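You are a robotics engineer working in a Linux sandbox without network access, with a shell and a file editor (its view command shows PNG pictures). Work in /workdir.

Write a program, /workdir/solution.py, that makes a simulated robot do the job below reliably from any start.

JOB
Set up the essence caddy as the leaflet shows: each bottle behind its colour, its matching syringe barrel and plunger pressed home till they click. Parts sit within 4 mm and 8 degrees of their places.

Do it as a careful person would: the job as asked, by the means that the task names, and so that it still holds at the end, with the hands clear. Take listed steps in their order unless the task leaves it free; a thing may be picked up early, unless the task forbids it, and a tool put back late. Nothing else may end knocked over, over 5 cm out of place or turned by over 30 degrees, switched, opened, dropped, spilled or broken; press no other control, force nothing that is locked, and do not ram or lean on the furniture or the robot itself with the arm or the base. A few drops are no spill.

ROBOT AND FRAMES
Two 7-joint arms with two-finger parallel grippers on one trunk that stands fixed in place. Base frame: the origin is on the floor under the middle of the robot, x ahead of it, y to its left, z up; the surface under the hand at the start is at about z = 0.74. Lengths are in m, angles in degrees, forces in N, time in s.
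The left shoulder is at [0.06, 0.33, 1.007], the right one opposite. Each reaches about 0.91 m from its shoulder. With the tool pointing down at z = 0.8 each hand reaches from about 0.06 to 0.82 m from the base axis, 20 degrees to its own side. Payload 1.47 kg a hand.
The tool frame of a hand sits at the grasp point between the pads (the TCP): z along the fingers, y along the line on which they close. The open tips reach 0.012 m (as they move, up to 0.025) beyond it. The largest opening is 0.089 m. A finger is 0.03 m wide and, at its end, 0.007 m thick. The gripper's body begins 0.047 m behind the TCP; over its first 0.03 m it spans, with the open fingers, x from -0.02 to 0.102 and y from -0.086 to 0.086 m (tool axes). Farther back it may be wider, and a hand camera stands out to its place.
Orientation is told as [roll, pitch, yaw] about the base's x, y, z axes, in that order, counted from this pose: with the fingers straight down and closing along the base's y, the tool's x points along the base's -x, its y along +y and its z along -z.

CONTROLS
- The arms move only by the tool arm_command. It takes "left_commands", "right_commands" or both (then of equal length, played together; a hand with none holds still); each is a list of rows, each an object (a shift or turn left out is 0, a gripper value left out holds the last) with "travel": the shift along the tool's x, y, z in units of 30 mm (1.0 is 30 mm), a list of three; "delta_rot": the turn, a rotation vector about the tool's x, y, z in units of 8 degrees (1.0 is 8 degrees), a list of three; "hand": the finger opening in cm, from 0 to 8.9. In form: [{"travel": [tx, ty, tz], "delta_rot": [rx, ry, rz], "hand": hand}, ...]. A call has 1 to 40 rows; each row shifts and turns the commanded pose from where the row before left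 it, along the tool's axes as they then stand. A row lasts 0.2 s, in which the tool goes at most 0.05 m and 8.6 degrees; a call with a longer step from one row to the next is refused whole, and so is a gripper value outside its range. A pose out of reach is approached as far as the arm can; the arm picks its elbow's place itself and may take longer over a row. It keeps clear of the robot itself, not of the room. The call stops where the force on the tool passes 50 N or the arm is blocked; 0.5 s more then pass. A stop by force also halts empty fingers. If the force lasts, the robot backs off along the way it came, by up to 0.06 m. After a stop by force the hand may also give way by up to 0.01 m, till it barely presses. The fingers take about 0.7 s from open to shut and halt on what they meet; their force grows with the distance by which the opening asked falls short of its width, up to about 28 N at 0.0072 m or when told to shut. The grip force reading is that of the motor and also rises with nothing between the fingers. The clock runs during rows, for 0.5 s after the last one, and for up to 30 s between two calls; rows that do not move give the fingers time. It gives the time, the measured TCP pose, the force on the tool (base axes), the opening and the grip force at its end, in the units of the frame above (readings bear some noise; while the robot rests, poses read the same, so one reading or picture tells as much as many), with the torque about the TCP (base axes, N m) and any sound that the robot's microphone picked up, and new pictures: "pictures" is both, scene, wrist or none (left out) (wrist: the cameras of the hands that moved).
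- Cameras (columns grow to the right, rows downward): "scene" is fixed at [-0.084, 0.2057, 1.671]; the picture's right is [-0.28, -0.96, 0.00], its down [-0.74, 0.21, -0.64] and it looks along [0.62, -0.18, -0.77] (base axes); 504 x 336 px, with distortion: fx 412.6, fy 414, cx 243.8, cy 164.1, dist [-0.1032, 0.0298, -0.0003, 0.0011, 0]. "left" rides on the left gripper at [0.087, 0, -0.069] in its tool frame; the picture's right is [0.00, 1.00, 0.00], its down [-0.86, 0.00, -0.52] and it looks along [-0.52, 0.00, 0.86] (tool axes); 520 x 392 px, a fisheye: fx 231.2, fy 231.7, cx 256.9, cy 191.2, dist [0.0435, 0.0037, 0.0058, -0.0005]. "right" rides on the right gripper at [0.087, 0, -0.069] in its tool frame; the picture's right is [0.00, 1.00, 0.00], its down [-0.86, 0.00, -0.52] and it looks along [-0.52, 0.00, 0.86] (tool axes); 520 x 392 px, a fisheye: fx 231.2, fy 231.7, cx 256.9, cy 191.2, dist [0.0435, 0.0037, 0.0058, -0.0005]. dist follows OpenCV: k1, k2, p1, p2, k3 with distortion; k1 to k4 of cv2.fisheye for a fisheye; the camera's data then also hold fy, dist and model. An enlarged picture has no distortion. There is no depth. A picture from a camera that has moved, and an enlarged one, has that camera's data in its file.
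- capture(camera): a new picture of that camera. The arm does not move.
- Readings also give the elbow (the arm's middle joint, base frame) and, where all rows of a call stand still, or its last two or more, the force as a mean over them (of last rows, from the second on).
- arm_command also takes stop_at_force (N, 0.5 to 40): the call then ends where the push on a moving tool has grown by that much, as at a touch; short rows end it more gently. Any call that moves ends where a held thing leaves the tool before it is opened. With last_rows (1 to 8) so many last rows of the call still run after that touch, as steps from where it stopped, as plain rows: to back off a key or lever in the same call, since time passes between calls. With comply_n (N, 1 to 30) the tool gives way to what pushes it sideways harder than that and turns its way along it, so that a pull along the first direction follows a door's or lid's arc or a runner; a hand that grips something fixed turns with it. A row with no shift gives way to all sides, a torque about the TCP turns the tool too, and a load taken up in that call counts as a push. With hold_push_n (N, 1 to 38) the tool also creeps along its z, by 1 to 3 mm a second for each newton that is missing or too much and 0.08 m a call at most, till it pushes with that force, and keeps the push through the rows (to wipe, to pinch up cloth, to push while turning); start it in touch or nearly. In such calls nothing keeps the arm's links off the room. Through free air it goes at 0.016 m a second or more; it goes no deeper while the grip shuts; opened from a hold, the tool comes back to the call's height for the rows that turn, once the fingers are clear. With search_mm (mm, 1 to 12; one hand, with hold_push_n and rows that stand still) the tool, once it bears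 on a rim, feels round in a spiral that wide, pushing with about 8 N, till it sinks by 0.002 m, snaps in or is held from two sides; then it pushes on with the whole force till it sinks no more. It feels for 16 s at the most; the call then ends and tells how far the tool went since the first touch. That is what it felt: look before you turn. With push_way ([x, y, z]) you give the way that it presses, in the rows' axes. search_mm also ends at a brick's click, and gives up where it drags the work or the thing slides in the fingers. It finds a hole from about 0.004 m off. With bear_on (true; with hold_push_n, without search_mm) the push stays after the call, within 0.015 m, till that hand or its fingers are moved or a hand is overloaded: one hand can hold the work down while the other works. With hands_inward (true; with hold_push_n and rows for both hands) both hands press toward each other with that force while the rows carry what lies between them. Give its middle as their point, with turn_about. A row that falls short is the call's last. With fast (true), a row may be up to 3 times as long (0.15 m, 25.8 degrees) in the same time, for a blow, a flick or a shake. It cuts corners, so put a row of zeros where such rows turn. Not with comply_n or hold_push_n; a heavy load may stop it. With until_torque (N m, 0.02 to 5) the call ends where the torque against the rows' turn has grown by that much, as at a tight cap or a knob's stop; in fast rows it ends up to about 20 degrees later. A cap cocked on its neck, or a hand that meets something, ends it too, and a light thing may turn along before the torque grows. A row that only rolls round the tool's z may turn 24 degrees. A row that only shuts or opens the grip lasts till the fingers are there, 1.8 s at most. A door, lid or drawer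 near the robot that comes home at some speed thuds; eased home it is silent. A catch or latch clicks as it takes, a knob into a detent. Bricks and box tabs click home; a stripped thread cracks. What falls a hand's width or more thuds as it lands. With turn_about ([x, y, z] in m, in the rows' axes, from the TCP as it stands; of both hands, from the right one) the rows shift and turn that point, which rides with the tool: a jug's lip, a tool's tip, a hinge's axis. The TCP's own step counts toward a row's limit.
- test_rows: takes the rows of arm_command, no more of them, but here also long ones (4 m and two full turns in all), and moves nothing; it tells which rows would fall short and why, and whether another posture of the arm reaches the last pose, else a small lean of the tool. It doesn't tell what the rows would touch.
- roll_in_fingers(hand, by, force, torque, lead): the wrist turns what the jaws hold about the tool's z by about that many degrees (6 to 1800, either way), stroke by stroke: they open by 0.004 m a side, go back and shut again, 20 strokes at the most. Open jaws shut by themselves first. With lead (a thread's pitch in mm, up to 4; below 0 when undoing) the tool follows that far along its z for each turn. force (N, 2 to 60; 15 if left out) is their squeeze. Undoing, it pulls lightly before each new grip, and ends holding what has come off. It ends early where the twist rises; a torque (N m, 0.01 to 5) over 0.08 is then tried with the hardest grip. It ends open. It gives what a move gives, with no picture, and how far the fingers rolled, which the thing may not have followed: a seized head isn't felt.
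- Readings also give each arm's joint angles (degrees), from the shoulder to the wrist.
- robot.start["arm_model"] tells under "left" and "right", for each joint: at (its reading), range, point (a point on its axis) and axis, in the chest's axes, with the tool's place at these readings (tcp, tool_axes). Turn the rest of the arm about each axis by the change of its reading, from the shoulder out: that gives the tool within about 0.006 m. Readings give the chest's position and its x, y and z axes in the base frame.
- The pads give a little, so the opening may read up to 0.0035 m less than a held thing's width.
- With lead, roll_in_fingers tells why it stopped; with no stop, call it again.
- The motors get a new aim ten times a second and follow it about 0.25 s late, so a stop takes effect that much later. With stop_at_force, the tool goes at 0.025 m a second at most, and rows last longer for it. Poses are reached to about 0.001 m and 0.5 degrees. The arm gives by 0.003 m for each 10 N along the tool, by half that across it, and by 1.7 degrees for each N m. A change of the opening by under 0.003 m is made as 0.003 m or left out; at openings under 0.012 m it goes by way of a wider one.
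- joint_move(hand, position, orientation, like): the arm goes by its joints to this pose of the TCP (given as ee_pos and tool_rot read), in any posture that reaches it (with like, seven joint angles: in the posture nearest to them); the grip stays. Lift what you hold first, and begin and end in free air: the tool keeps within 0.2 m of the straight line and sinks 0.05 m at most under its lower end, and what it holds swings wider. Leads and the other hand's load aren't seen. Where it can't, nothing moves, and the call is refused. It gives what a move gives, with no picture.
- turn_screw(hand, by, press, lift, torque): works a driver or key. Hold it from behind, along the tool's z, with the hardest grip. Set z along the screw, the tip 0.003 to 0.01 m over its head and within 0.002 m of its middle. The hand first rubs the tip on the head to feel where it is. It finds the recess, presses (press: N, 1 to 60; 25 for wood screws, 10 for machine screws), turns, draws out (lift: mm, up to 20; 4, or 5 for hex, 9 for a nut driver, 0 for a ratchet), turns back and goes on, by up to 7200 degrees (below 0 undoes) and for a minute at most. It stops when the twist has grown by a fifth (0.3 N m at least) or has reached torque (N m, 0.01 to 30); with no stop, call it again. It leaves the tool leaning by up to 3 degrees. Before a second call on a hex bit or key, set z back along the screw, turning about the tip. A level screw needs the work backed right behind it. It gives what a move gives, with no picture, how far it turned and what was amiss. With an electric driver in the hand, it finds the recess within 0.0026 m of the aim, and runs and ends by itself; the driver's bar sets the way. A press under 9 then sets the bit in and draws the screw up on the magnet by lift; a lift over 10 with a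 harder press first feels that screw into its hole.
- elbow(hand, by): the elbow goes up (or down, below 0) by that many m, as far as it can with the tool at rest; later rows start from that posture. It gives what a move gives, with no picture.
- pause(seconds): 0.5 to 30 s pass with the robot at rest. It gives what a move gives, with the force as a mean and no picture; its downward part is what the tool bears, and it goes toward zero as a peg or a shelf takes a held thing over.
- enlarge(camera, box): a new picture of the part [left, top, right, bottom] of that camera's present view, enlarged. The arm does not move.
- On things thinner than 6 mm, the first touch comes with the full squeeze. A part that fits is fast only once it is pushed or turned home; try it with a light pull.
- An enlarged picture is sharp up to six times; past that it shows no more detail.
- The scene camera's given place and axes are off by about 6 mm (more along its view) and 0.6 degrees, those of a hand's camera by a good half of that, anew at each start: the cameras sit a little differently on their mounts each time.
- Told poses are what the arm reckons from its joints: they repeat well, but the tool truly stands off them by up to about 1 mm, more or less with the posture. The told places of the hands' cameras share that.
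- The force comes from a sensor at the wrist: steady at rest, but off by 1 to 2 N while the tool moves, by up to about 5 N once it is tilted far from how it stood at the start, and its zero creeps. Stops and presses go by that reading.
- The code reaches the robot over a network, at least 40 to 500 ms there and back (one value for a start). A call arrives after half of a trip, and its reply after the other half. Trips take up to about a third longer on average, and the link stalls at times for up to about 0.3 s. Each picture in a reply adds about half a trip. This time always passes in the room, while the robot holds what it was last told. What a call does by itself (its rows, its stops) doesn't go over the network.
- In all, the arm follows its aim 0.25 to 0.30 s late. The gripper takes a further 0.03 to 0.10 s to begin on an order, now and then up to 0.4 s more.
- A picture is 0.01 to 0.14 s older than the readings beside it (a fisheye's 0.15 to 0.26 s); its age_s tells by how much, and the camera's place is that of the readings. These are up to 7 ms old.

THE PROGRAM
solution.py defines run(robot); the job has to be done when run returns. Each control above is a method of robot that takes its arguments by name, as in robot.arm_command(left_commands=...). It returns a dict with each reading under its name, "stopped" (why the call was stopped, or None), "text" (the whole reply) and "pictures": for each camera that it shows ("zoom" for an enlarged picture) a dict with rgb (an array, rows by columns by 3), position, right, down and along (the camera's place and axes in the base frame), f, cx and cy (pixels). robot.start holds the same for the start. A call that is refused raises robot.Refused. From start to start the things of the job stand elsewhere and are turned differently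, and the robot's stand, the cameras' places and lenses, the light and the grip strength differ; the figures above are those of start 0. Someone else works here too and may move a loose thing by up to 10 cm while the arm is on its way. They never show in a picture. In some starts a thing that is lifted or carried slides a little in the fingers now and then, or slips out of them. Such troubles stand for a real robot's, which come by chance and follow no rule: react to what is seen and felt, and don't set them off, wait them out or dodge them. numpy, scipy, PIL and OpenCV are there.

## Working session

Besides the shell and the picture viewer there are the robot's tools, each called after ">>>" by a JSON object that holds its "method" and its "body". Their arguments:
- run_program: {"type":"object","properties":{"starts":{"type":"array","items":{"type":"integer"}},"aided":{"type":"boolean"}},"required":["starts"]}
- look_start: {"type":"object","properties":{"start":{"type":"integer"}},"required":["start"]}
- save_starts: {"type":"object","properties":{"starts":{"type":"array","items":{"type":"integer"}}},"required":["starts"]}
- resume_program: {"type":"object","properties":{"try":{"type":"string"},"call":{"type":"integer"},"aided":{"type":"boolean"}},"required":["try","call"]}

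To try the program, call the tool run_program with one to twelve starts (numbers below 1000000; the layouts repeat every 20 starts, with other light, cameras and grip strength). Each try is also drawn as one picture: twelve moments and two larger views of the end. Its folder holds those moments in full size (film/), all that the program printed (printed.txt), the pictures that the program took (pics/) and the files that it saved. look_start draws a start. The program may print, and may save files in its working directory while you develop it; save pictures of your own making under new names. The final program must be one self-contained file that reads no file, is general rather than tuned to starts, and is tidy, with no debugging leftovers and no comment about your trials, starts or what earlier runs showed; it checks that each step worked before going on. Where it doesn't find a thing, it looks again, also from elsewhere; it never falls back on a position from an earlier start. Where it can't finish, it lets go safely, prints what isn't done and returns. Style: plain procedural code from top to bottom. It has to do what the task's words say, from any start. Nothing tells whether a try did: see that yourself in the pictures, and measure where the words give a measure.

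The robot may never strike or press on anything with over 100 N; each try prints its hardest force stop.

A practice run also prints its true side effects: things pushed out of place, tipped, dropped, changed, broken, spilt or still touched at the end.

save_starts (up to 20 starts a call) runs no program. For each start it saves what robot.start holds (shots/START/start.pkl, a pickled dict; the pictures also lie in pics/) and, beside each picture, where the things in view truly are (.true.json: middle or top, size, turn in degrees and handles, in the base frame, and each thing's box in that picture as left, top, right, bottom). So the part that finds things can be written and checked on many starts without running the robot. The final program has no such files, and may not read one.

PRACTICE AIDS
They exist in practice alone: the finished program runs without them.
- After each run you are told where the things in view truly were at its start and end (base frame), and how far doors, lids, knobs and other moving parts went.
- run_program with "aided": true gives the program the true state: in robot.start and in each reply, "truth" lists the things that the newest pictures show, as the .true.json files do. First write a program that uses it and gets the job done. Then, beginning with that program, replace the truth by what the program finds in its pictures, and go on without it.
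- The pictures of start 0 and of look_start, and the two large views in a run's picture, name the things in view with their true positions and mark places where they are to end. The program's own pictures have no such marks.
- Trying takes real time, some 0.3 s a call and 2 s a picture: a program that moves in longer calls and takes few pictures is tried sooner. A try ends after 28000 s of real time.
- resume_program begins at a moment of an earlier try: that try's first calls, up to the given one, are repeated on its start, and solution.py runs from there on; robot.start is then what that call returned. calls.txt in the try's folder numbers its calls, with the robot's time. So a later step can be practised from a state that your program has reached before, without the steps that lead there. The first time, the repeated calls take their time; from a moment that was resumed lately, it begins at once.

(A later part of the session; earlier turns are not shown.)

```bash
cd /workdir && sed -n 780,1090p src.py
```

```text
def find_fallen(robot, hand, views, part, middle):
    """Checks from three sides the places where a part seems to have fallen; gives its (top, axis) or None."""
    left, away = caddy_ways()
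    ruled_out, doubted = list(known["parts"].items()), []
    for _ in range(3):
        score, top, axis = spot_fallen(views, part, middle, 0.3, ruled_out + doubted, np.geomspace(0.004, 0.0015, 12))
        note("fallen?", part, "%.2f" % score, versus(part, top, axis))  # DEV
        if score < 0.33:
            return None
        doubted.append((part, (top, axis)))
        place, closer = top - size(part)[1] / 2 * axis, []
        for along, across in ((0.11, -0.07), (0, 0.11), (-0.11, -0.07)):
            view_from_above(robot, hand, place + along * left + across * away, 1.02)
            closer.append(look_closely(robot, hand, [place], 0.085))
            tag(closer[-1], "fallen", part, place, ruled_out)  # DEV
        score, top, axis = spot_fallen(closer, part, place, 0.07, ruled_out, np.geomspace(0.003, 0.0007, 22))
        note("fallen", part, "%.2f" % score, versus(part, top, axis), "settled", versus(part, *settle(part, top, axis)))  # DEV
        if score > 0.42:
            return settle(part, top, axis)
    return None


def search(robot, hand, parts, middle, may_have_fallen):
    """Looks for parts round a place, first near and then wide; tells whether all were found."""
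    left, away = caddy_ways()
    middle = middle - max((middle - caddy_point(0, 0, 0)) @ away - 0.05, 0) * away
    views, tried = [], []
    set_fingers(robot, hand, 0.089)
    for ring in (((0.1, -0.04), (0, 0.05), (-0.1, -0.04)), ((-0.24, 0.03), (0, -0.12), (0.24, 0.03))):
        for along, across in ring:
            view_from_above(robot, hand, middle + along * left + across * away, 1.05)
            views.append(look(robot, hand))
        for part in [part for part in parts if part not in known["parts"]]:
            pose = find_standing(robot, hand, views, part, middle, tried)
            if pose is None and may_have_fallen:
                pose = find_fallen(robot, hand, views, part, middle)
            if pose is not None:
                known["parts"][part], known["seen"][part] = pose, pose[0]
        if all(part in known["parts"] for part in parts):
            return True
    return False


# ---------------------------------------------------------------- handling

def holds(hand, part):
    return known["opening"] + 0.003 < known["reply"][hand + "_grip_width"] < girth(part) + 0.003


def let_go(robot, hand, part, grip):
    """Opens the fingers and lifts them clear."""
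    set_fingers(robot, hand, girth(part) + 0.014)
    slide(robot, hand, [((max(grip[0] @ grip[1], 0) + 0.049) * UP, 0.012)])


def take(robot, part, hold, angles):
    """Grips a part; gives the grip, which is its top and its axis in the tool frame, or None if that fails."""
    hand, axes = HAND_FOR[part[0]], tool_axes(angles)
    top, axis = known["parts"][part]
    if axis is UP:
        arrived = travel(robot, hand, under_camera(top, axes, safe_level(top, top, 0.03)), angles)
        top = measure_top(robot, hand, part, top) if arrived else None
        if top is None:
            return None
    set_fingers(robot, hand, opening_for(part, hold))
    place, above = grip_place(top, axis, hold, axes), (hold[0] + 0.034) * unit(UP - axes[2, 1] * axes[:, 1])
    if not (travel(robot, hand, place + above, angles) and go(robot, hand, place + above, angles)):
        return None
    if axis is UP:
        again = spot_top(look_closely(robot, hand, [top], 0.035), part, top, 0.015)
        if again is None or np.linalg.norm(again - top) > 0.005:
            return None
    if slide(robot, hand, [(-above, 0.003)], touch=4) and go(robot, hand, place, angles, 0.001):
        set_fingers(robot, hand, width_at(part, hold) - 0.009)
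        note("grip", part, known["reply"][hand + "_grip_width"], known["reply"][hand + "_grasp_force"], known["reply"][hand + "_joint angles"])  # DEV
        if holds(hand, part):
            here, axes = tool_pose(hand)
            return axes.T @ (top - here), axes.T @ axis
        set_fingers(robot, hand, opening_for(part, hold))
    slide(robot, hand, [(above, 0.012)])
    return None


def foot_of(hand, part, grip):
    place, axes = tool_pose(hand)
    return place + axes @ (grip[0] - size(part)[1] * grip[1])


def place_for(part, grip, foot, angles):
    """Where the hand stands, turned like that, when the foot of the part it holds is at `foot`."""
    return foot - tool_axes(angles) @ (grip[0] - size(part)[1] * grip[1])


def carry(robot, part, grip, foot, angles):
    """Takes a bottle to a place slowly, just high enough to clear the caddy and round the other things."""
    hand = HAND_FOR[part[0]]
    start, first = foot_of(hand, part, grip) * [1, 1, 0] + foot[2] * UP, hand_angles(hand)
    _, corners = way_round(start, foot, [top for top, _ in known["parts"].values()])
    note("  way", corners and np.round(corners, 3).tolist())  # DEV
    turning = np.abs(angles - first)[1:].max() > 3
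    if corners is None or turning:
        rise = (safe_level(start, foot, 0.035 * turning) - foot[2]) * UP
        corners = [start + rise, foot + rise, foot]
    corners = np.array([start] + corners)
    covered = np.r_[0, np.linalg.norm(np.diff(corners[:, :2], axis=0), axis=1).cumsum()]
    for corner, share in zip(corners, covered / (covered[-1] + 1e-9)):
        turned = first + share * (angles - first)
        if not go(robot, hand, place_for(part, grip, corner, turned), turned, 0.004, touch=6) or not holds(hand, part):
            return False
    return go(robot, hand, place_for(part, grip, foot, angles), angles) and holds(hand, part)


def push_on(hand, idle):
    return np.array(known["reply"][hand + "_contact_force"]) - idle


def set_down(robot, part, grip, floor):
    """Lowers the held part till its foot bears, giving way to a rim that it brushes; gives the foot's height."""
    hand = HAND_FOR[part[0]]
    idle = push_on(hand, 0)
    slide(robot, hand, [((floor + 0.004 - foot_of(hand, part, grip)[2]) * UP, 0.002), (-0.006 * UP, 0.001)], touch=3)
    for _ in range(25):
        if foot_of(hand, part, grip)[2] < floor + 0.002 or push_on(hand, idle)[2] > 6 or not holds(hand, part):
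            break
        slide(robot, hand, [(np.r_[0.00012 * push_on(hand, idle)[:2], -0.0015], 0.001)])
        note("  ease %.4f" % foot_of(hand, part, grip)[2], push_on(hand, idle))  # DEV
    slide(robot, hand, [(0.0003 * max(push_on(hand, idle)[2] - 1, 0) * UP, 0.001)])
    note("  set down %.4f" % foot_of(hand, part, grip)[2], known["reply"][hand + "_contact_force"])  # DEV
    return foot_of(hand, part, grip)[2]


def press(robot, hand):
    """Pushes straight down, steering against the arm's give, till it clicks; then takes the load off."""
    start = tool_pose(hand)[0]
    idle = push_on(hand, 0)
    sent = np.zeros(3)
    while not known["clicked"] and push_on(hand, idle)[2] < 24 and sent[2] > -0.035:
        step = np.r_[(start - tool_pose(hand)[0])[:2], -0.003]
        slide(robot, hand, [(step, 0.002)])
        sent += step
        note("  press", np.round((tool_pose(hand)[0] - start) * 1000, 1), np.round(sent * 1000, 1), known["reply"][hand + "_contact_force"], known["reply"].get("heard"))  # DEV
    sunk = (tool_pose(hand)[0] - start)[2]
    slide(robot, hand, [(sunk * UP - sent, 0.002)])
    return known["clicked"]


def feel_in(robot, part, grip, angles, mouth, floor, to_click=False):
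    """Lowers the held part into a mouth, trying round about while it meets the rim; tells whether it went in."""
    hand = HAND_FOR[part[0]]
    known["clicked"] = False
    for trial in TRIALS:
        over = np.r_[(mouth + 0.0025 * turn(np.radians(angles[0])) @ trial)[:2], foot_of(hand, part, grip)[2]]
        if not (go(robot, hand, place_for(part, grip, over, angles), angles) and holds(hand, part)):
            return False
        note("  trial", trial, peek(robot, hand, part, grip))  # DEV
        foot = set_down(robot, part, grip, floor)
        if press(robot, hand) if to_click else foot < mouth[2] - 0.007:
            return True
        slide(robot, hand, [((0.025 if part[0] == "bottle" else 0.008) * UP, 0.004)])
    return False


def put_bottle(robot, part, grip, angles):
    """Stands the held bottle in its well; tells whether it is there."""
    hand, goal = HAND_FOR[part[0]], home_top(part)
    mouth = np.r_[goal[:2], CADDY_TOP]
    if not (carry(robot, part, grip, mouth + 0.012 * UP, angles) and feel_in(robot, part, grip, angles, mouth, HOME_FOOT["bottle"])):
        return False
    let_go(robot, hand, part, grip)
    angles = easy_angles(part, angles)
    travel(robot, hand, under_camera(goal, tool_axes(angles), 0.92), angles)
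    top = measure_top(robot, hand, part, goal)
    return top is not None and np.linalg.norm(top - goal) < 0.004


def bring_over(robot, part, grip, angles, below):
    """Brings the held part's foot right over the mouth of the part below; gives that mouth, or None."""
    hand, length = HAND_FOR[part[0]], size(part)[1]
    mouth, looking = home_top(below), easy_angles(part, angles)
    level = max(mouth[2] + length + 0.03, safe_level(mouth, mouth, length + 0.005))
    if not (slide(robot, hand, [(0.045 * UP, 0.008)])
            and travel(robot, hand, under_camera(mouth, tool_axes(looking), level), looking, length + 0.005)):
        return None
    mouth = measure_top(robot, hand, below, mouth, 0.012)
    if mouth is None:
        return None
    over = place_for(part, grip, mouth + 0.02 * UP, angles)
    arrived = go(robot, hand, np.r_[over[:2], level], angles, 0.002) and go(robot, hand, over, angles)
    return mouth if arrived else None


def put_barrel(robot, part, grip, angles):
    """Presses the held barrel into its bottle; tells whether it clicked."""
    mouth = bring_over(robot, part, grip, angles, ("bottle", part[1]))
    if mouth is None or not feel_in(robot, part, grip, angles, mouth, HOME_FOOT["barrel"], to_click=True):
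        return False
    let_go(robot, HAND_FOR[part[0]], part, grip)
    return True


def put_plunger(robot, part, grip, angles):
    """Starts the held plunger in its barrel and pushes it home with the shut fingertips; tells whether it clicked."""
    hand = HAND_FOR[part[0]]
    mouth = bring_over(robot, part, grip, angles, ("barrel", part[1]))
    if mouth is None:
        return False
    fingers = (hand_outline(0)[:30] @ tool_axes(angles)[2]).min() + place_for(part, grip, np.zeros(3), angles)[2]
    if not feel_in(robot, part, grip, angles, mouth, max(HOME_FOOT["plunger"] + 0.017, mouth[2] + 0.007 - fingers)):
        return False
    top = foot_of(hand, part, grip)[2] + size(part)[1] + 0.002
    let_go(robot, hand, part, grip)
    set_fingers(robot, hand, 0)
    angles = easy_angles(part, angles)
    place = np.r_[mouth[:2], top] - tool_axes(angles) @ [-0.013, 0, FINGER_TIP]
    go(robot, hand, np.r_[place[:2], max(place[2], tool_pose(hand)[0][2])], angles, 0.002)
    go(robot, hand, place, angles)
    slide(robot, hand, [((home_top(part)[2] + 0.007 - top) * UP, 0.002)], touch=4)
    clicked = press(robot, hand)
    note("  clicked", clicked, "top off by %.4f" % (tool_pose(hand)[0][2] - place[2] + top - home_top(part)[2]))  # DEV
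    slide(robot, hand, [(0.03 * UP, 0.01)])
    return clicked


def put_back(robot, part, grip, foot, angles):
    """Returns a part that would not go in to where it was taken from."""
    hand, length = HAND_FOR[part[0]], size(part)[1]
    if part[0] == "bottle":
        if carry(robot, part, grip, np.r_[foot[:2], max(foot[2], CADDY_TOP) + 0.035], angles) or holds(hand, part):
            set_down(robot, part, grip, foot[2])
    elif slide(robot, hand, [(0.03 * UP, 0.005)]):
        if travel(robot, hand, place_for(part, grip, foot + 0.055 * UP, angles), angles, length + 0.005):
            feel_in(robot, part, grip, angles, foot + 0.034 * UP, foot[2])


def install(robot, part):
    """One go at a part, from finding it to seeing it home; tells whether it is."""
    hand = HAND_FOR[part[0]]
    if part[0] == "bottle" and not check_caddy(robot, hand):
        return False
    if part not in known["parts"] and not search(robot, hand, [part], known["seen"][part], True):
        return False
    hold, take_angles, put_angles = choose_hold(part)
    grip = take(robot, part, hold, take_angles)
    del known["parts"][part]
    if grip is None:
        return False
    origin = foot_of(hand, part, grip)
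    if {"bottle": put_bottle, "barrel": put_barrel, "plunger": put_plunger}[part[0]](robot, part, grip, put_angles):
        known["placed"].append(part)
        known["parts"][part] = home_top(part), UP
        return True
    note("FAILED", part, "holds", holds(hand, part), known["reply"][hand + "_grip_width"], "foot", foot_of(hand, part, grip), "from", origin)  # DEV
    if holds(hand, part):
        put_back(robot, part, grip, origin, take_angles)
    known["seen"][part] = foot_of(hand, part, grip)
    let_go(robot, hand, part, grip)
    return False


def get_ready(robot):
    """Learns the cameras' colours and lenses from the first pictures and raises both hands."""
    start = robot.start
    known.update(reply=start, heading={}, white={}, mount={}, lens={}, caddy=None, parts={}, seen={}, placed=[], clicked=False)
    for hand in SIDE:
        picture = start["pictures"][hand]
        known["white"][hand] = np.median(picture["rgb"][365:385, 200:320], axis=(0, 1)) * [1.03, 1, 0.98] + 1
        known["mount"][hand] = np.zeros(6)
        known["lens"][hand] = make_view(hand, picture)
        known["heading"][hand] = 180 * SIDE[hand] * np.sign(start[hand + "_joint angles"][6])
        here = tool_pose(hand)[0]
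        go(robot, hand, np.array([min(here[0], 0.45), here[1], HIGH]), hand_angles(hand), 0.01)
    for hand in SIDE:
        park(robot, hand)


def set_up_caddy(robot, parts):
    """Finds everything and puts the parts in, in their order, till one of them can't be."""
    if not find_caddy(robot, "right"):
        return
    for hand in ("right", "left"):
        if not (calibrate(robot, hand) or find_caddy(robot, hand) and calibrate(robot, hand)):
            return
        own = [part for part in parts if HAND_FOR[part[0]] == hand]
        middle = caddy_point(0, 0, TABLE) + 0.22 * SIDE[hand] * caddy_ways()[0]
        known["seen"].update(dict.fromkeys(own, middle))
        search(robot, hand, own, middle, False)
        if hand == "right":
            park(robot, hand)
    stored = np.array([known["seen"][part][:2] for part in parts[3:]])
    lengthwise = np.linalg.svd(stored - stored.mean(axis=0))[2][0]
    known["block"] = np.r_[stored.mean(axis=0), np.arctan2(lengthwise[1], lengthwise[0])]
    for part in [*min(permutations(parts[:3]), key=cost_of_order), *parts[3:]]:
        if HAND_FOR[part[0]] != hand:
            park(robot, hand)
            hand = HAND_FOR[part[0]]
        if not any(install(robot, part) for _ in range(5)):
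            return


def run(robot):
    robot = watch(robot)  # DEV
    parts = [(kind, colour) for kind in HAND_FOR for colour in COLOURS]
    get_ready(robot)
    set_up_caddy(robot, parts)
    for hand in SIDE:
        park(robot, hand)
    missing = [f"{colour} {kind}" for kind, colour in parts if (kind, colour) not in known["placed"]]
    print("Not done: " + ", ".join(missing) if missing else "The caddy is set up.")
```

```bash
cd /workdir && for d in runs/024_*; do echo == $d; grep -E "DROPPED|fallen|plan|grip|FAILED|trial|set down|clicked|TROUBLE|Trace|END" $d/log.txt | cut -c1-190 | head -70; done | head -120
```

```text
== runs/024_start61
 88.5 #62 plan ('bottle', 'orange') cost 9.6 [0.038 0.004] [60.  0. -0.] [-60.   0.  -0.]
104.7 #70 grip ('bottle', 'orange') 0.0441 27.9 [-51.5, -38.7, 67.9, 165.9, 54.0, 45.5, 26.8]
109.5 #73 TROUBLE None thud [([0.3646, 0.1922, 0.894], 0.0642, [0.3, -0.3, -0.3]), ([0.4002, -0.3802, 1.0802], 0.0889, [-0.8, -0.8, 0.1])]
113.5 #76 DROPPED ('bottle', 'orange') [0.429, 0.253, 0.762] 91 [0.733, 0.791]
113.5 #76 FAILED ('bottle', 'orange') holds False 0.0357 foot [0.376  0.2117 0.8451] from [0.3231 0.3087 0.74  ]
129.0 #87 fallen? ('bottle', 'orange') 0.73 ERR [ 2.6 -1.6  0. ] true tilt 91 seen 88
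141.1 #93 fallen ('bottle', 'orange') 0.52 ERR [ 0.4 -0.3 -0.2] true tilt 91 seen 89 settled ERR [ 0.4 -0.3  0.5] true tilt 91 seen 90
141.1 #93 plan ('bottle', 'orange') cost 40.2 [0.032 0.012] [ 34.   0. -30.] [-40.   0.  60.]
163.7 #99 grip ('bottle', 'orange') 0.0441 20.9 [-33.7, 26.8, 36.0, 123.4, 2.4, 58.8, 35.2]
192.7 #106   trial (0, 0, 0) held ('bottle', 'orange') ERR [0.6 2.  2.9] true tilt 1 seen 1 [-88.6, -40.2, 131.8, 147.1, -6.9, -55.5, 34.3]
212.9 #122   set down 0.7509 [-0.8, 0.1, 4.3]
219.7 #127 FAILED ('bottle', 'orange') holds False 0.0593 foot [ 0.428  -0.0405  0.8576] from [0.3931 0.2278 0.7625]
237.3 #143 GO FAILED left [ 0.314 -0.229  1.04 ] [-66.   0.  10.] off [103.8 134.    0.7] [-49.   0.  11.] [41.2, 55.5, 51.5, 26.1, 135.1, -95.3, -167.5]
237.3 #144 fallen? ('bottle', 'orange') 0.34 ERR [-38.8   4.8 -29. ] true tilt 0 seen 92
249.8 #150 fallen ('bottle', 'orange') 0.30 ERR [-46.9  -5.4  12.8] true tilt 0 seen 35 settled ERR [-46.9  -5.4  12.8] true tilt 0 seen 35
249.8 #150 fallen? ('bottle', 'orange') 0.34 ERR [-27.8  13.1 -24. ] true tilt 0 seen 97
265.1 #156 fallen ('bottle', 'orange') 0.29 ERR [-34.7  28.3 -39.4] true tilt 0 seen 65 settled ERR [-34.7  28.3 -39.4] true tilt 0 seen 65
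265.1 #156 fallen? ('bottle', 'orange') 0.34 ERR [-27.9  12.1 -21.6] true tilt 0 seen 104
280.6 #162 fallen ('bottle', 'orange') 0.32 ERR [-34.3  21.1 -38.2] true tilt 0 seen 83 settled ERR [-34.3  21.1 -38.2] true tilt 0 seen 83
288.8 #165 GO FAILED left [ 0.423 -0.218  1.05 ] [-56.   0.  10.] off [-66.6  77.2 -18.9] [-58.   0.  11.] [48.3, 57.3, 56.7, 26.5, 130.5, -95.9, -167.5]
293.1 #170 fallen? ('bottle', 'orange') 0.32 ERR [-29.   12.3 -28.2] true tilt 0 seen 82
314.4 #181 fallen? ('bottle', 'orange') 0.34 ERR [-28.8  12.7 -33.4] true tilt 0 seen 88
326.1 #187 fallen ('bottle', 'orange') 0.30 ERR [-30.6  10.6 -34.6] true tilt 0 seen 78 settled ERR [-30.6  10.6 -34.6] true tilt 0 seen 78
326.1 #187 fallen? ('bottle', 'orange') 0.34 ERR [-28.3  12.6 -24. ] true tilt 0 seen 104
343.5 #193 fallen ('bottle', 'orange') 0.31 ERR [-33.5  21.5 -38.3] true tilt 0 seen 82 settled ERR [-33.5  21.5 -38.3] true tilt 0 seen 82
343.5 #193 fallen? ('bottle', 'orange') 0.32 ERR [-39.7   1.9 -31.1] true tilt 0 seen 92
356.6 #196 GO FAILED left [ 0.423 -0.218  1.05 ] [-56.   0.  10.] off [-66.6  76.4 -19.9] [-58.  -0.  11.] [47.9, 57.5, 58.3, 26.8, 129.2, -95.9, -167.1]
366.5 #204 GO FAILED left [ 0.359 -0.232  1.04 ] [-62.   0.  10.] off [  3.  100.3  -0.9] [-53.  -0.  10.] [48.6, 54.4, 45.2, 27.3, 140.7, -94.8, -165.2]
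366.5 #205 fallen? ('bottle', 'orange') 0.33 ERR [-29.   13.3 -31.1] true tilt 0 seen 83
382.7 #211 fallen ('bottle', 'orange') 0.31 ERR [-29.6  11.2 -33.9] true tilt 0 seen 77 settled ERR [-29.6  11.2 -33.9] true tilt 0 seen 77
382.7 #211 fallen? ('bottle', 'orange') 0.33 ERR [-29.1  13.1 -31.6] true tilt 0 seen 84
405.6 #217 fallen ('bottle', 'orange') 0.32 ERR [-34.7  21.1 -40.9] true tilt 0 seen 83 settled ERR [-34.7  21.1 -40.9] true tilt 0 seen 83
405.6 #217 fallen? ('bottle', 'orange') 0.33 ERR [-29.   13.1 -31.9] true tilt 0 seen 84
431.0 #223 fallen ('bottle', 'orange') 0.31 ERR [-33.   -3.4 -27. ] true tilt 0 seen 80 settled ERR [-33.   -3.4 -27. ] true tilt 0 seen 80
447.6 #234 fallen? ('bottle', 'orange') 0.35 ERR [-27.9  13.  -24.1] true tilt 0 seen 103
459.1 #240 fallen ('bottle', 'orange') 0.29 ERR [-46.4   2.    5.4] true tilt 0 seen 37 settled ERR [-46.4   2.    5.4] true tilt 0 seen 37
459.1 #240 fallen? ('bottle', 'orange') 0.34 ERR [-28.4  12.8 -27.6] true tilt 0 seen 88
475.0 #246 fallen ('bottle', 'orange') 0.29 ERR [-44.8   4.3   5.7] true tilt 0 seen 36 settled ERR [-44.8   4.3   5.7] true tilt 0 seen 36
475.0 #246 fallen? ('bottle', 'orange') 0.34 ERR [-39.4   4.1 -25.6] true tilt 0 seen 91
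491.1 #252 fallen ('bottle', 'orange') 0.32 ERR [-33.4  -4.2 -26.7] true tilt 0 seen 79 settled ERR [-33.4  -4.2 -26.7] true tilt 0 seen 79
498.4 #255 GO FAILED left [ 0.424 -0.218  1.05 ] [-56.   0.  10.] off [-73.4  73.2 -19.9] [-59.  -0.  10.] [48.6, 57.4, 58.0, 27.0, 129.6, -95.9, -167.0]
508.0 #263 GO FAILED left [ 0.314 -0.231  1.04 ] [-66.   0.  10.] off [11.4 78.3 -1.3] [-58.   0.  10.] [52.2, 53.9, 46.7, 28.9, 139.8, -94.4, -164.7]
510.3 #266 fallen? ('bottle', 'orange') 0.33 ERR [-30.3  12.9 -30.4] true tilt 0 seen 87
524.1 #269 END calls 269 pictures 101 lowest elbow 1.0341 real 602
== runs/024_start62
 91.6 #57 plan ('bottle', 'blue') cost 6.7 [0.038 0.004] [-60.   0.  -0.] [-60.   0.  -0.]
106.8 #65 grip ('bottle', 'blue') 0.0444 24.1 [19.8, -3.3, 1.4, 154.1, -0.3, 29.2, -38.6]
111.9 #68 TROUBLE None thud [([0.3826, 0.1967, 0.8947], 0.0644, [-0.1, 0.1, -0.3]), ([0.4008, -0.3792, 1.0808], 0.0888, [-0.2, 0.3, 0.0])]
116.2 #71 DROPPED ('bottle', 'blue') [0.402, 0.189, 0.784] 0 [0.74, 0.828]
116.2 #71 FAILED ('bottle', 'blue') holds False 0.0356 foot [0.3944 0.1759 0.8454] from [0.3832 0.2047 0.74  ]
132.5 #84 plan ('bottle', 'blue') cost 8.1 [0.038 0.004] [-80.   0.  -0.] [-60.   0.  -0.]
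149.5 #93 grip ('bottle', 'blue') 0.044 24.2 [25.7, 0.8, -3.5, 149.2, 0.4, 30.2, -58.1]
159.2 #96   trial (0, 0, 0) held ('bottle', 'blue') ERR [ 0.5  0.  -0.2] true tilt 0 seen 0 [34.7, 4.3, 8.1, 135.5, -0.6, 40.2, -17.1]
165.5 #98   set down 0.7480 [0.5, 0.3, -0.4]
173.8 #105 plan ('bottle', 'orange') cost 4.7 [0.038 0.004] [40.  0. -0.] [-50.   0.  -0.]
191.2 #114 grip ('bottle', 'orange') 0.0444 24.1 [-7.4, 3.6, -2.7, 145.8, 0.4, 30.4, 29.3]
219.5 #122   trial (0, 0, 0) held ('bottle', 'orange') ERR [-0.3  0.3  0. ] true tilt 0 seen 0 [24.1, 15.0, 25.0, 123.0, -8.9, 43.7, 4.8]
237.8 #135   set down 0.7496 [-0.1, 0.3, -1.0]
246.0 #142 plan ('bottle', 'red') cost 7.9 [0.038 0.004] [-80.   0.  -0.] [-60.   0.  -0.]
260.4 #150 grip ('bottle', 'red') 0.0444 20.2 [25.8, -17.6, -2.1, 168.3, -1.0, 29.5, -55.3]
268.9 #153   trial (0, 0, 0) held ('bottle', 'red') ERR [-0.3  0.5  0.4] true tilt 0 seen 0 [27.7, -4.8, 7.8, 146.3, 1.5, 38.4, -25.9]
275.4 #155   set down 0.7481 [0.3, 0.4, -0.1]
286.2 #162 plan ('barrel', 'orange') cost 3.9 [0.    0.004] [-30.   0.  10.] [40.  0. 10.]
300.4 #171 grip ('barrel', 'orange') 0.0308 24.7 [18.7, -16.7, 20.8, 156.0, -6.5, 35.9, 73.9]
311.7 #178 DROPPED ('barrel', 'orange') [0.273, -0.086, 0.753] 87 [0.732, 0.774]
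311.7 #178 FAILED ('barrel', 'orange') holds False 0.0228 foot [ 0.3703 -0.0634  0.8822] from [ 0.3433 -0.1366  0.746 ]
322.6 #187 fallen? ('barrel', 'orange') 0.66 ERR [-0.9  4.9  2.6] true tilt 87 seen 91
336.4 #193 fallen ('barrel', 'orange') 0.70 ERR [-2.3  3.6 -1.8] true tilt 87 seen 87 settled ERR [-2.3  3.6  0.4] true tilt 87 seen 87
336.4 #193 plan ('barrel', 'orange') cost 48.0 [0.032 0.016] [123.  -0.  -7.] [ 0.  0. 80.]
365.5 #201 grip ('barrel', 'orange') 0.0208 24.4 [62.0, 0.6, -7.0, 154.7, -13.9, 28.1, -55.1]
379.9 #209   trial (0, 0, 0) held ('barrel', 'orange') ERR [1.5 3.4 7.3] true tilt 1 seen 0 [-15.7, -81.4, 96.8, 161.5, -2.2, 3.1, 96.2]
389.4 #215   set down 0.8386 [0.6, 3.7, 4.0]
398.6 #221 plan ('barrel', 'blue') cost 6.2 [0.    0.004] [-40.   0.  10.] [50.  0. 10.]
414.1 #230 grip ('barrel', 'blue') 0.0264 24.5 [-6.2, -26.4, 34.5, 164.0, 10.1, 34.6, 57.7]
425.7 #238   trial (0, 0, 0) held ('barrel', 'blue') ERR [ 0.  -0.8  0.3] true tilt 1 seen 1 [22.7, -3.4, 26.6, 126.5, 2.1, 46.2, -1.7]
434.7 #243   set down 0.8333 [0.5, 0.1, 4.7]
444.9 #250 plan ('barrel', 'red') cost 2.0 [0.    0.004] [-20.   0.  10.] [50.  0. 10.]
459.1 #259 grip ('barrel', 'red') 0.0228 24.2 [2.2, -19.6, 32.4, 163.9, 4.6, 26.6, 49.8]
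467.2 #264 TROUBLE None thud [([0.4007, 0.3797, 1.0808], 0.0884, [-0.1, 0.2, 0.3]), ([0.355, -0.0547, 0.9582], 0.0436, [0.0, 0.5, 0.8])]
471.2 #267 DROPPED ('barrel', 'red') [0.375, -0.089, 0.783] 76 [0.758, 0.808]
471.2 #267 FAILED ('barrel', 'red') holds False 0.0148 foot [ 0.3559 -0.0547  0.8818] from [ 0.3448 -0.1817  0.746 ]
482.4 #276 fallen? ('barrel', 'red') 0.52 ERR [-2.3  5.   9.8] true tilt 76 seen 119
496.5 #282 fallen ('barrel', 'red') 0.59 ERR [-1.   2.6  1.7] true tilt 76 seen 77 settled ERR [-1.   2.6  1.7] true tilt 76 seen 77
496.5 #282 plan ('barrel', 'red') cost 46.8 [0.032 0.012] [-70. -10. -16.] [10.  0. 60.]
533.0 #297 fallen? ('barrel', 'red') 0.56 ERR [ 1.  -0.1 -2. ] true tilt 76 seen 57
544.7 #303 fallen ('barrel', 'red') 0.67 ERR [-0.1  2.3  0.5] true tilt 76 seen 75 settled ERR [-0.1  2.3  0.5] true tilt 76 seen 75
544.7 #303 plan ('barrel', 'red') cost 46.3 [0.032 0.012] [-71. -10. -14.] [10.  0. 60.]
568.1 #309 grip ('barrel', 'red') 0.0136 17.9 [-14.1, 12.0, 44.0, 138.1, 11.6, 40.5, 92.3]
578.4 #314 FAILED ('barrel', 'red') holds True 0.0136 foot [0.3383 0.1055 0.9599] from [ 0.3619 -0.0545  0.7739]
590.5 #320   trial (0, 0, 0) held ('barrel', 'red') ERR [0.5 3.1 0.3] true tilt 75 seen 74 [-13.4, 1.8, 43.0, 135.9, 18.5, 51.1, 88.9]
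598.0 #321 TROUBLE stopped in row 33 (right hand): the force on the tool changed by as much as was asked; the commanded pose now lies on the row's line, as far along as the tool got thud [([
599.1 #322   set down 0.7739 [0.3, -0.2, 1.0]
617.6 #334 fallen? ('barrel', 'red') 0.54 ERR [-1.4  4.6  8.1] true tilt 76 seen 103
629.1 #340 fallen ('barrel', 'red') 0.63 ERR [0.3 2.2 1.2] true tilt 76 seen 75 settled ERR [0.3 2.2 1.2] true tilt 76 seen 75
629.1 #340 plan ('barrel', 'red') cost 46.5 [0.032 0.012] [-68.  -0. -15.] [10.  0. 60.]
654.8 #347 grip ('barrel', 'red') 0.0136 19.1 [-12.3, 5.0, 44.1, 146.1, 22.7, 29.8, 79.8]
665.0 #352 FAILED ('barrel', 'red') holds True 0.0136 foot [0.3394 0.1063 0.96  ] from [ 0.3602 -0.0556  0.7748]
678.2 #359   trial (0, 0, 0) held ('barrel', 'red') ERR [0.2 2.8 0.4] true tilt 76 seen 75 [-13.0, -6.4, 43.7, 143.6, 29.0, 42.7, 76.5]
687.0 #361   set down 0.7738 [0.0, 0.0, 0.6]
705.0 #373 fallen? ('barrel', 'red') 0.54 ERR [-0.8  5.   7.7] true tilt 76 seen 102
717.4 #379 fallen ('barrel', 'red') 0.65 ERR [0.5 2.7 0.9] true tilt 76 seen 76 settled ERR [0.5 2.7 0.9] true tilt 76 seen 76
717.4 #379 plan ('barrel', 'red') cost 48.6 [0.032 0.012] [-69. -10. -15.] [10.  0. 60.]
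740.8 #385 grip ('barrel', 'red') 0.0136 18.9 [-16.6, 12.6, 46.0, 138.2, 11.6, 40.5, 90.4]
751.1 #390 FAILED ('barrel', 'red') holds True 0.0136 foot [0.3383 0.1043 0.9595] from [ 0.3597 -0.0553  0.775 ]
763.1 #396   trial (0, 0, 0) held ('barrel', 'red') ERR [-0.1  3.5  1.4] true tilt 76 seen 76 [-16.2, 2.1, 45.1, 135.9, 19.6, 51.4, 85.9]
771.5 #398   set down 0.7751 [0.2, -0.2, 0.9]
782.6 #404 END calls 404 pictures 96 lowest elbow 1.0269 real 729
== runs/024_start64
106.8 #57 plan ('bottle', 'red') cost 5.7 [0.038 0.004] [30.  0. -0.] [-30.   0.  -0.]
125.9 #65 grip ('bottle', 'red') 0.044 27.7 [-25.8, -12.4, 41.1, 160.6, 16.4, 30.2, 30.4]
136.9 #71 DROPPED ('bottle', 'red') [0.386, 0.25, 0.784] 0 [0.74, 0.828]
136.9 #71 FAILED ('bottle', 'red') holds False 0.036 foot [0.3899 0.2417 0.8453] from [0.363  0.2653 0.74  ]
161.7 #84 plan ('bottle', 'red') cost 5.9 [0.038 0.004] [-40.   0.  -0.] [-30.   0.  -0.]
181.3 #93 grip ('bottle', 'red') 0.044 27.6 [-3.0, -5.3, 17.4, 156.2, 3.9, 28.7, -29.1]
198.0 #97   trial (0, 0, 0) held ('bottle', 'red') ERR [-0.2 -0.2  0.1] true tilt 0 seen 0 [13.6, 19.3, 32.1, 118.6, -14.0, 45.8, 24.2]
205.8 #99   set down 0.7480 [-0.1, -0.5, 0.1]
216.3 #106 plan ('bottle', 'blue') cost 4.9 [0.038 0.004] [-10.   0.  -0.] [-70.   0.  -0.]
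239.3 #117 grip ('bottle', 'blue') 0.0444 27.7 [-3.2, 4.5, 16.2, 144.8, -2.7, 30.9, 4.9]
242.9 #118 FAILED ('bottle', 'blue') holds False 0.0384 foot [0.4425 0.2396 0.7816] from [0.4427 0.24   0.74  ]
```

```bash
cd /workdir && sed -n '/#106 /,/#128 /p' runs/024_start61/log.txt | cut -c1-200 | head -50; echo; sed -n '/#309 /,/#315 /p' runs/024_start62/log.txt | cut -c1-220; sed -n '/#282 plan/,/#297 /p' runs/024_start62/log.txt | cut -c1-220
```

```text
192.7 #106   trial (0, 0, 0) held ('bottle', 'orange') ERR [0.6 2.  2.9] true tilt 1 seen 1 [-88.6, -40.2, 131.8, 147.1, -6.9, -55.5, 34.3]
195.1 #107     ! stopped in row 9 (left hand): the force on the tool changed by as much as was asked None
196.3 #108   ease 0.7691 [-0.2  1.6  1.6]
197.5 #109   ease 0.7658 [ 0.1  1.8 -1.1]
198.7 #110   ease 0.7658 [0.8 2.7 0.8]
199.9 #111   ease 0.7636 [0.2 1.  0.1]
201.1 #112   ease 0.7621 [ 0.1  0.4 -0.4]
202.2 #113   ease 0.7602 [-0.1  0.5 -0.1]
203.4 #114   ease 0.7590 [-0.2  0.3 -0.3]
204.6 #115   ease 0.7574 [-0.2  0.5  0. ]
205.8 #116   ease 0.7559 [-0.1  0.4 -0.1]
207.0 #117   ease 0.7544 [0.  0.5 0. ]
208.2 #118   ease 0.7524 [0.  0.4 0.1]
209.4 #119   ease 0.7511 [-0.2  0.7  0.7]
210.6 #120   ease 0.7510 [-0.6  0.7  3.6]
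211.7 #121   ease 0.7510 [-0.7  0.   6.5]
212.9 #122   set down 0.7509 [-0.8, 0.1, 4.3]
219.7 #127 spot top ('bottle', 'orange') score 1.00 ERR [-0.5  1.8 -0. ] true tilt 0
219.7 #127 top ('bottle', 'orange') share 0.50 ERR [ 0.7  1.1 -0. ] true tilt 0
219.7 #127 FAILED ('bottle', 'orange') holds False 0.0593 foot [ 0.428  -0.0405  0.8576] from [0.3931 0.2278 0.7625]
225.4 #131 caddy 1 share 0.85 ERR [-4.1  3.1] -0.6 [-2.7  0.  -6.5 -2.5 -7.3 -1. ]
231.6 #138 spot ('bottle', 'orange') 0.19 ERR [-142.   280.5   -8. ] true tilt 0
231.6 #138 spot ('bottle', 'orange') 0.17 ERR [104.    8.5  -8. ] true tilt 0
231.6 #138 spot ('bottle', 'orange') 0.16 ERR [-106.  -237.5   -8. ] true tilt 0
234.2 #140 spot top ('bottle', 'orange') score 0.38 ERR [97.5  9.  -8. ] true tilt 0
234.2 #140 top ('bottle', 'orange') share 0.42 ERR [96.7  8.5 -8. ] true tilt 0
237.3 #143 GO FAILED left [ 0.314 -0.229  1.04 ] [-66.   0.  10.] off [103.8 134.    0.7] [-49.   0.  11.] [41.2, 55.5, 51.5, 26.1, 135.1, -95.3, -167.5]
237.3 #144 spot top ('bottle', 'orange') score 0.52 ERR [-108.5 -241.    -8. ] true tilt 0
237.3 #144 top ('bottle', 'orange') share 0.19 ERR [-107.8 -241.    -8. ] true tilt 0
237.3 #144 fallen? ('bottle', 'orange') 0.34 ERR [-38.8   4.8 -29. ] true tilt 0 seen 92
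249.8 #150 fallen ('bottle', 'orange') 0.30 ERR [-46.9  -5.4  12.8] true tilt 0 seen 35 settled ERR [-46.9  -5.4  12.8] true tilt 0 seen 35
249.8 #150 fallen? ('bottle', 'orange') 0.34 ERR [-27.8  13.1 -24. ] true tilt 0 seen 97
265.1 #156 fallen ('bottle', 'orange') 0.29 ERR [-34.7  28.3 -39.4] true tilt 0 seen 65 settled ERR [-34.7  28.3 -39.4] true tilt 0 seen 65
265.1 #156 fallen? ('bottle', 'orange') 0.34 ERR [-27.9  12.1 -21.6] true tilt 0 seen 104
280.6 #162 fallen ('bottle', 'orange') 0.32 ERR [-34.3  21.1 -38.2] true tilt 0 seen 83 settled ERR [-34.3  21.1 -38.2] true tilt 0 seen 83
288.8 #165 GO FAILED left [ 0.423 -0.218  1.05 ] [-56.   0.  10.] off [-66.6  77.2 -18.9] [-58.   0.  11.] [48.3, 57.3, 56.7, 26.5, 130.5, -95.9, -167.5]
293.1 #170 spot ('bottle', 'orange') 0.19 ERR [-106.  -237.5   -8. ] true tilt 0
293.1 #170 spot ('bottle', 'orange') 0.19 ERR [-142.   280.5   -8. ] true tilt 0
293.1 #170 spot ('bottle', 'orange') 0.16 ERR [100.   12.5  -8. ] true tilt 0
293.1 #170 fallen? ('bottle', 'orange') 0.32 ERR [-29.   12.3 -28.2] true tilt 0 seen 82
306.2 #172 caddy 1 share 0.89 ERR [-1.3  2.1] -0.5 [-2.7  0.  -6.5 -2.5 -7.3 -1. ]
312.0 #179 spot ('bottle', 'orange') 0.27 ERR [-144.   282.5   -8. ] true tilt 0
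312.0 #179 spot ('bottle', 'orange') 0.17 ERR [104.    8.5  -8. ] true tilt 0
314.4 #181 spot top ('bottle', 'orange') score 0.38 ERR [99.   9.5 -8. ] true tilt 0
314.4 #181 top ('bottle', 'orange') share 0.40 ERR [98.1  8.8 -8. ] true tilt 0
314.4 #181 fallen? ('bottle', 'orange') 0.34 ERR [-28.8  12.7 -33.4] true tilt 0 seen 88
326.1 #187 fallen ('bottle', 'orange') 0.30 ERR [-30.6  10.6 -34.6] true tilt 0 seen 78 settled ERR [-30.6  10.6 -34.6] true tilt 0 seen 78
326.1 #187 fallen? ('bottle', 'orange') 0.34 ERR [-28.3  12.6 -24. ] true tilt 0 seen 104
343.5 #193 fallen ('bottle', 'orange') 0.31 ERR [-33.5  21.5 -38.3] true tilt 0 seen 82 settled ERR [-33.5  21.5 -38.3] true tilt 0 seen 82
343.5 #193 fallen? ('bottle', 'orange') 0.32 ERR [-39.7   1.9 -31.1] true tilt 0 seen 92

568.1 #309 grip ('barrel', 'red') 0.0136 17.9 [-14.1, 12.0, 44.0, 138.1, 11.6, 40.5, 92.3]
578.4 #314 spot top ('bottle', 'red') score 0.00 ERR [-30.2 -30.2  -0. ] true tilt 0
578.4 #314 FAILED ('barrel', 'red') holds True 0.0136 foot [0.3383 0.1055 0.9599] from [ 0.3619 -0.0545  0.7739]
590.5 #320   trial (0, 0, 0) held ('barrel', 'red') ERR [0.5 3.1 0.3] true tilt 75 seen 74 [-13.4, 1.8, 43.0, 135.9, 18.5, 51.1, 88.9]
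598.0 #321     ! stopped in row 33 (right hand): the force on the tool changed by as much as was asked thud
598.0 #321 TROUBLE stopped in row 33 (right hand): the force on the tool changed by as much as was asked; the commanded pose now lies on the row's line, as far along as the tool got thud [([0.4007, 0.3797, 1.0808], 0.088
599.1 #322   set down 0.7739 [0.3, -0.2, 1.0]
615.1 #332 spot ('barrel', 'red') 0.17 ERR [112.4  59.3  -1. ] true tilt 76
617.6 #334 spot top ('barrel', 'red') score 0.11 ERR [122.9  63.8  -1. ] true tilt 76
617.6 #334 fallen? ('barrel', 'red') 0.54 ERR [-1.4  4.6  8.1] true tilt 76 seen 103
629.1 #340 fallen ('barrel', 'red') 0.63 ERR [0.3 2.2 1.2] true tilt 76 seen 75 settled ERR [0.3 2.2 1.2] true tilt 76 seen 75
629.1 #340 plan ('barrel', 'red') cost 46.5 [0.032 0.012] [-68.  -0. -15.] [10.  0. 60.]
654.8 #347 grip ('barrel', 'red') 0.0136 19.1 [-12.3, 5.0, 44.1, 146.1, 22.7, 29.8, 79.8]
665.0 #352 spot top ('bottle', 'red') score 0.05 ERR [-6.7  2.3 -0. ] true tilt 0
665.0 #352 FAILED ('barrel', 'red') holds True 0.0136 foot [0.3394 0.1063 0.96  ] from [ 0.3602 -0.0556  0.7748]
678.2 #359   trial (0, 0, 0) held ('barrel', 'red') ERR [0.2 2.8 0.4] true tilt 76 seen 75 [-13.0, -6.4, 43.7, 143.6, 29.0, 42.7, 76.5]
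687.0 #361   set down 0.7738 [0.0, 0.0, 0.6]
702.6 #371 spot ('barrel', 'red') 0.16 ERR [112.8  58.5  -1. ] true tilt 76
705.0 #373 spot top ('barrel', 'red') score 0.11 ERR [123.3  63.5  -1. ] true tilt 76
705.0 #373 fallen? ('barrel', 'red') 0.54 ERR [-0.8  5.   7.7] true tilt 76 seen 102
717.4 #379 fallen ('barrel', 'red') 0.65 ERR [0.5 2.7 0.9] true tilt 76 seen 76 settled ERR [0.5 2.7 0.9] true tilt 76 seen 76
717.4 #379 plan ('barrel', 'red') cost 48.6 [0.032 0.012] [-69. -10. -15.] [10.  0. 60.]
740.8 #385 grip ('barrel', 'red') 0.0136 18.9 [-16.6, 12.6, 46.0, 138.2, 11.6, 40.5, 90.4]
751.1 #390 spot top ('bottle', 'red') score 0.06 ERR [-5.7  0.8 -0. ] true tilt 0
751.1 #390 FAILED ('barrel', 'red') holds True 0.0136 foot [0.3383 0.1043 0.9595] from [ 0.3597 -0.0553  0.775 ]
763.1 #396   trial (0, 0, 0) held ('barrel', 'red') ERR [-0.1  3.5  1.4] true tilt 76 seen 76 [-16.2, 2.1, 45.1, 135.9, 19.6, 51.4, 85.9]
770.4 #397     ! stopped in row 31 (right hand): the force on the tool changed by as much as was asked None
771.5 #398   set down 0.7751 [0.2, -0.2, 0.9]
782.6 #404 END calls 404 pictures 96 lowest elbow 1.0269 real 729
496.5 #282 plan ('barrel', 'red') cost 46.8 [0.032 0.012] [-70. -10. -16.] [10.  0. 60.]
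516.0 #286     ! stopped in row 22 (right hand): the force on the tool changed by as much as was asked None
530.4 #295 spot ('barrel', 'red') 0.16 ERR [108.4  54.2  -1. ] true tilt 76
533.0 #297 spot top ('barrel', 'red') score 0.11 ERR [120.9  62.2  -1. ] true tilt 76
```

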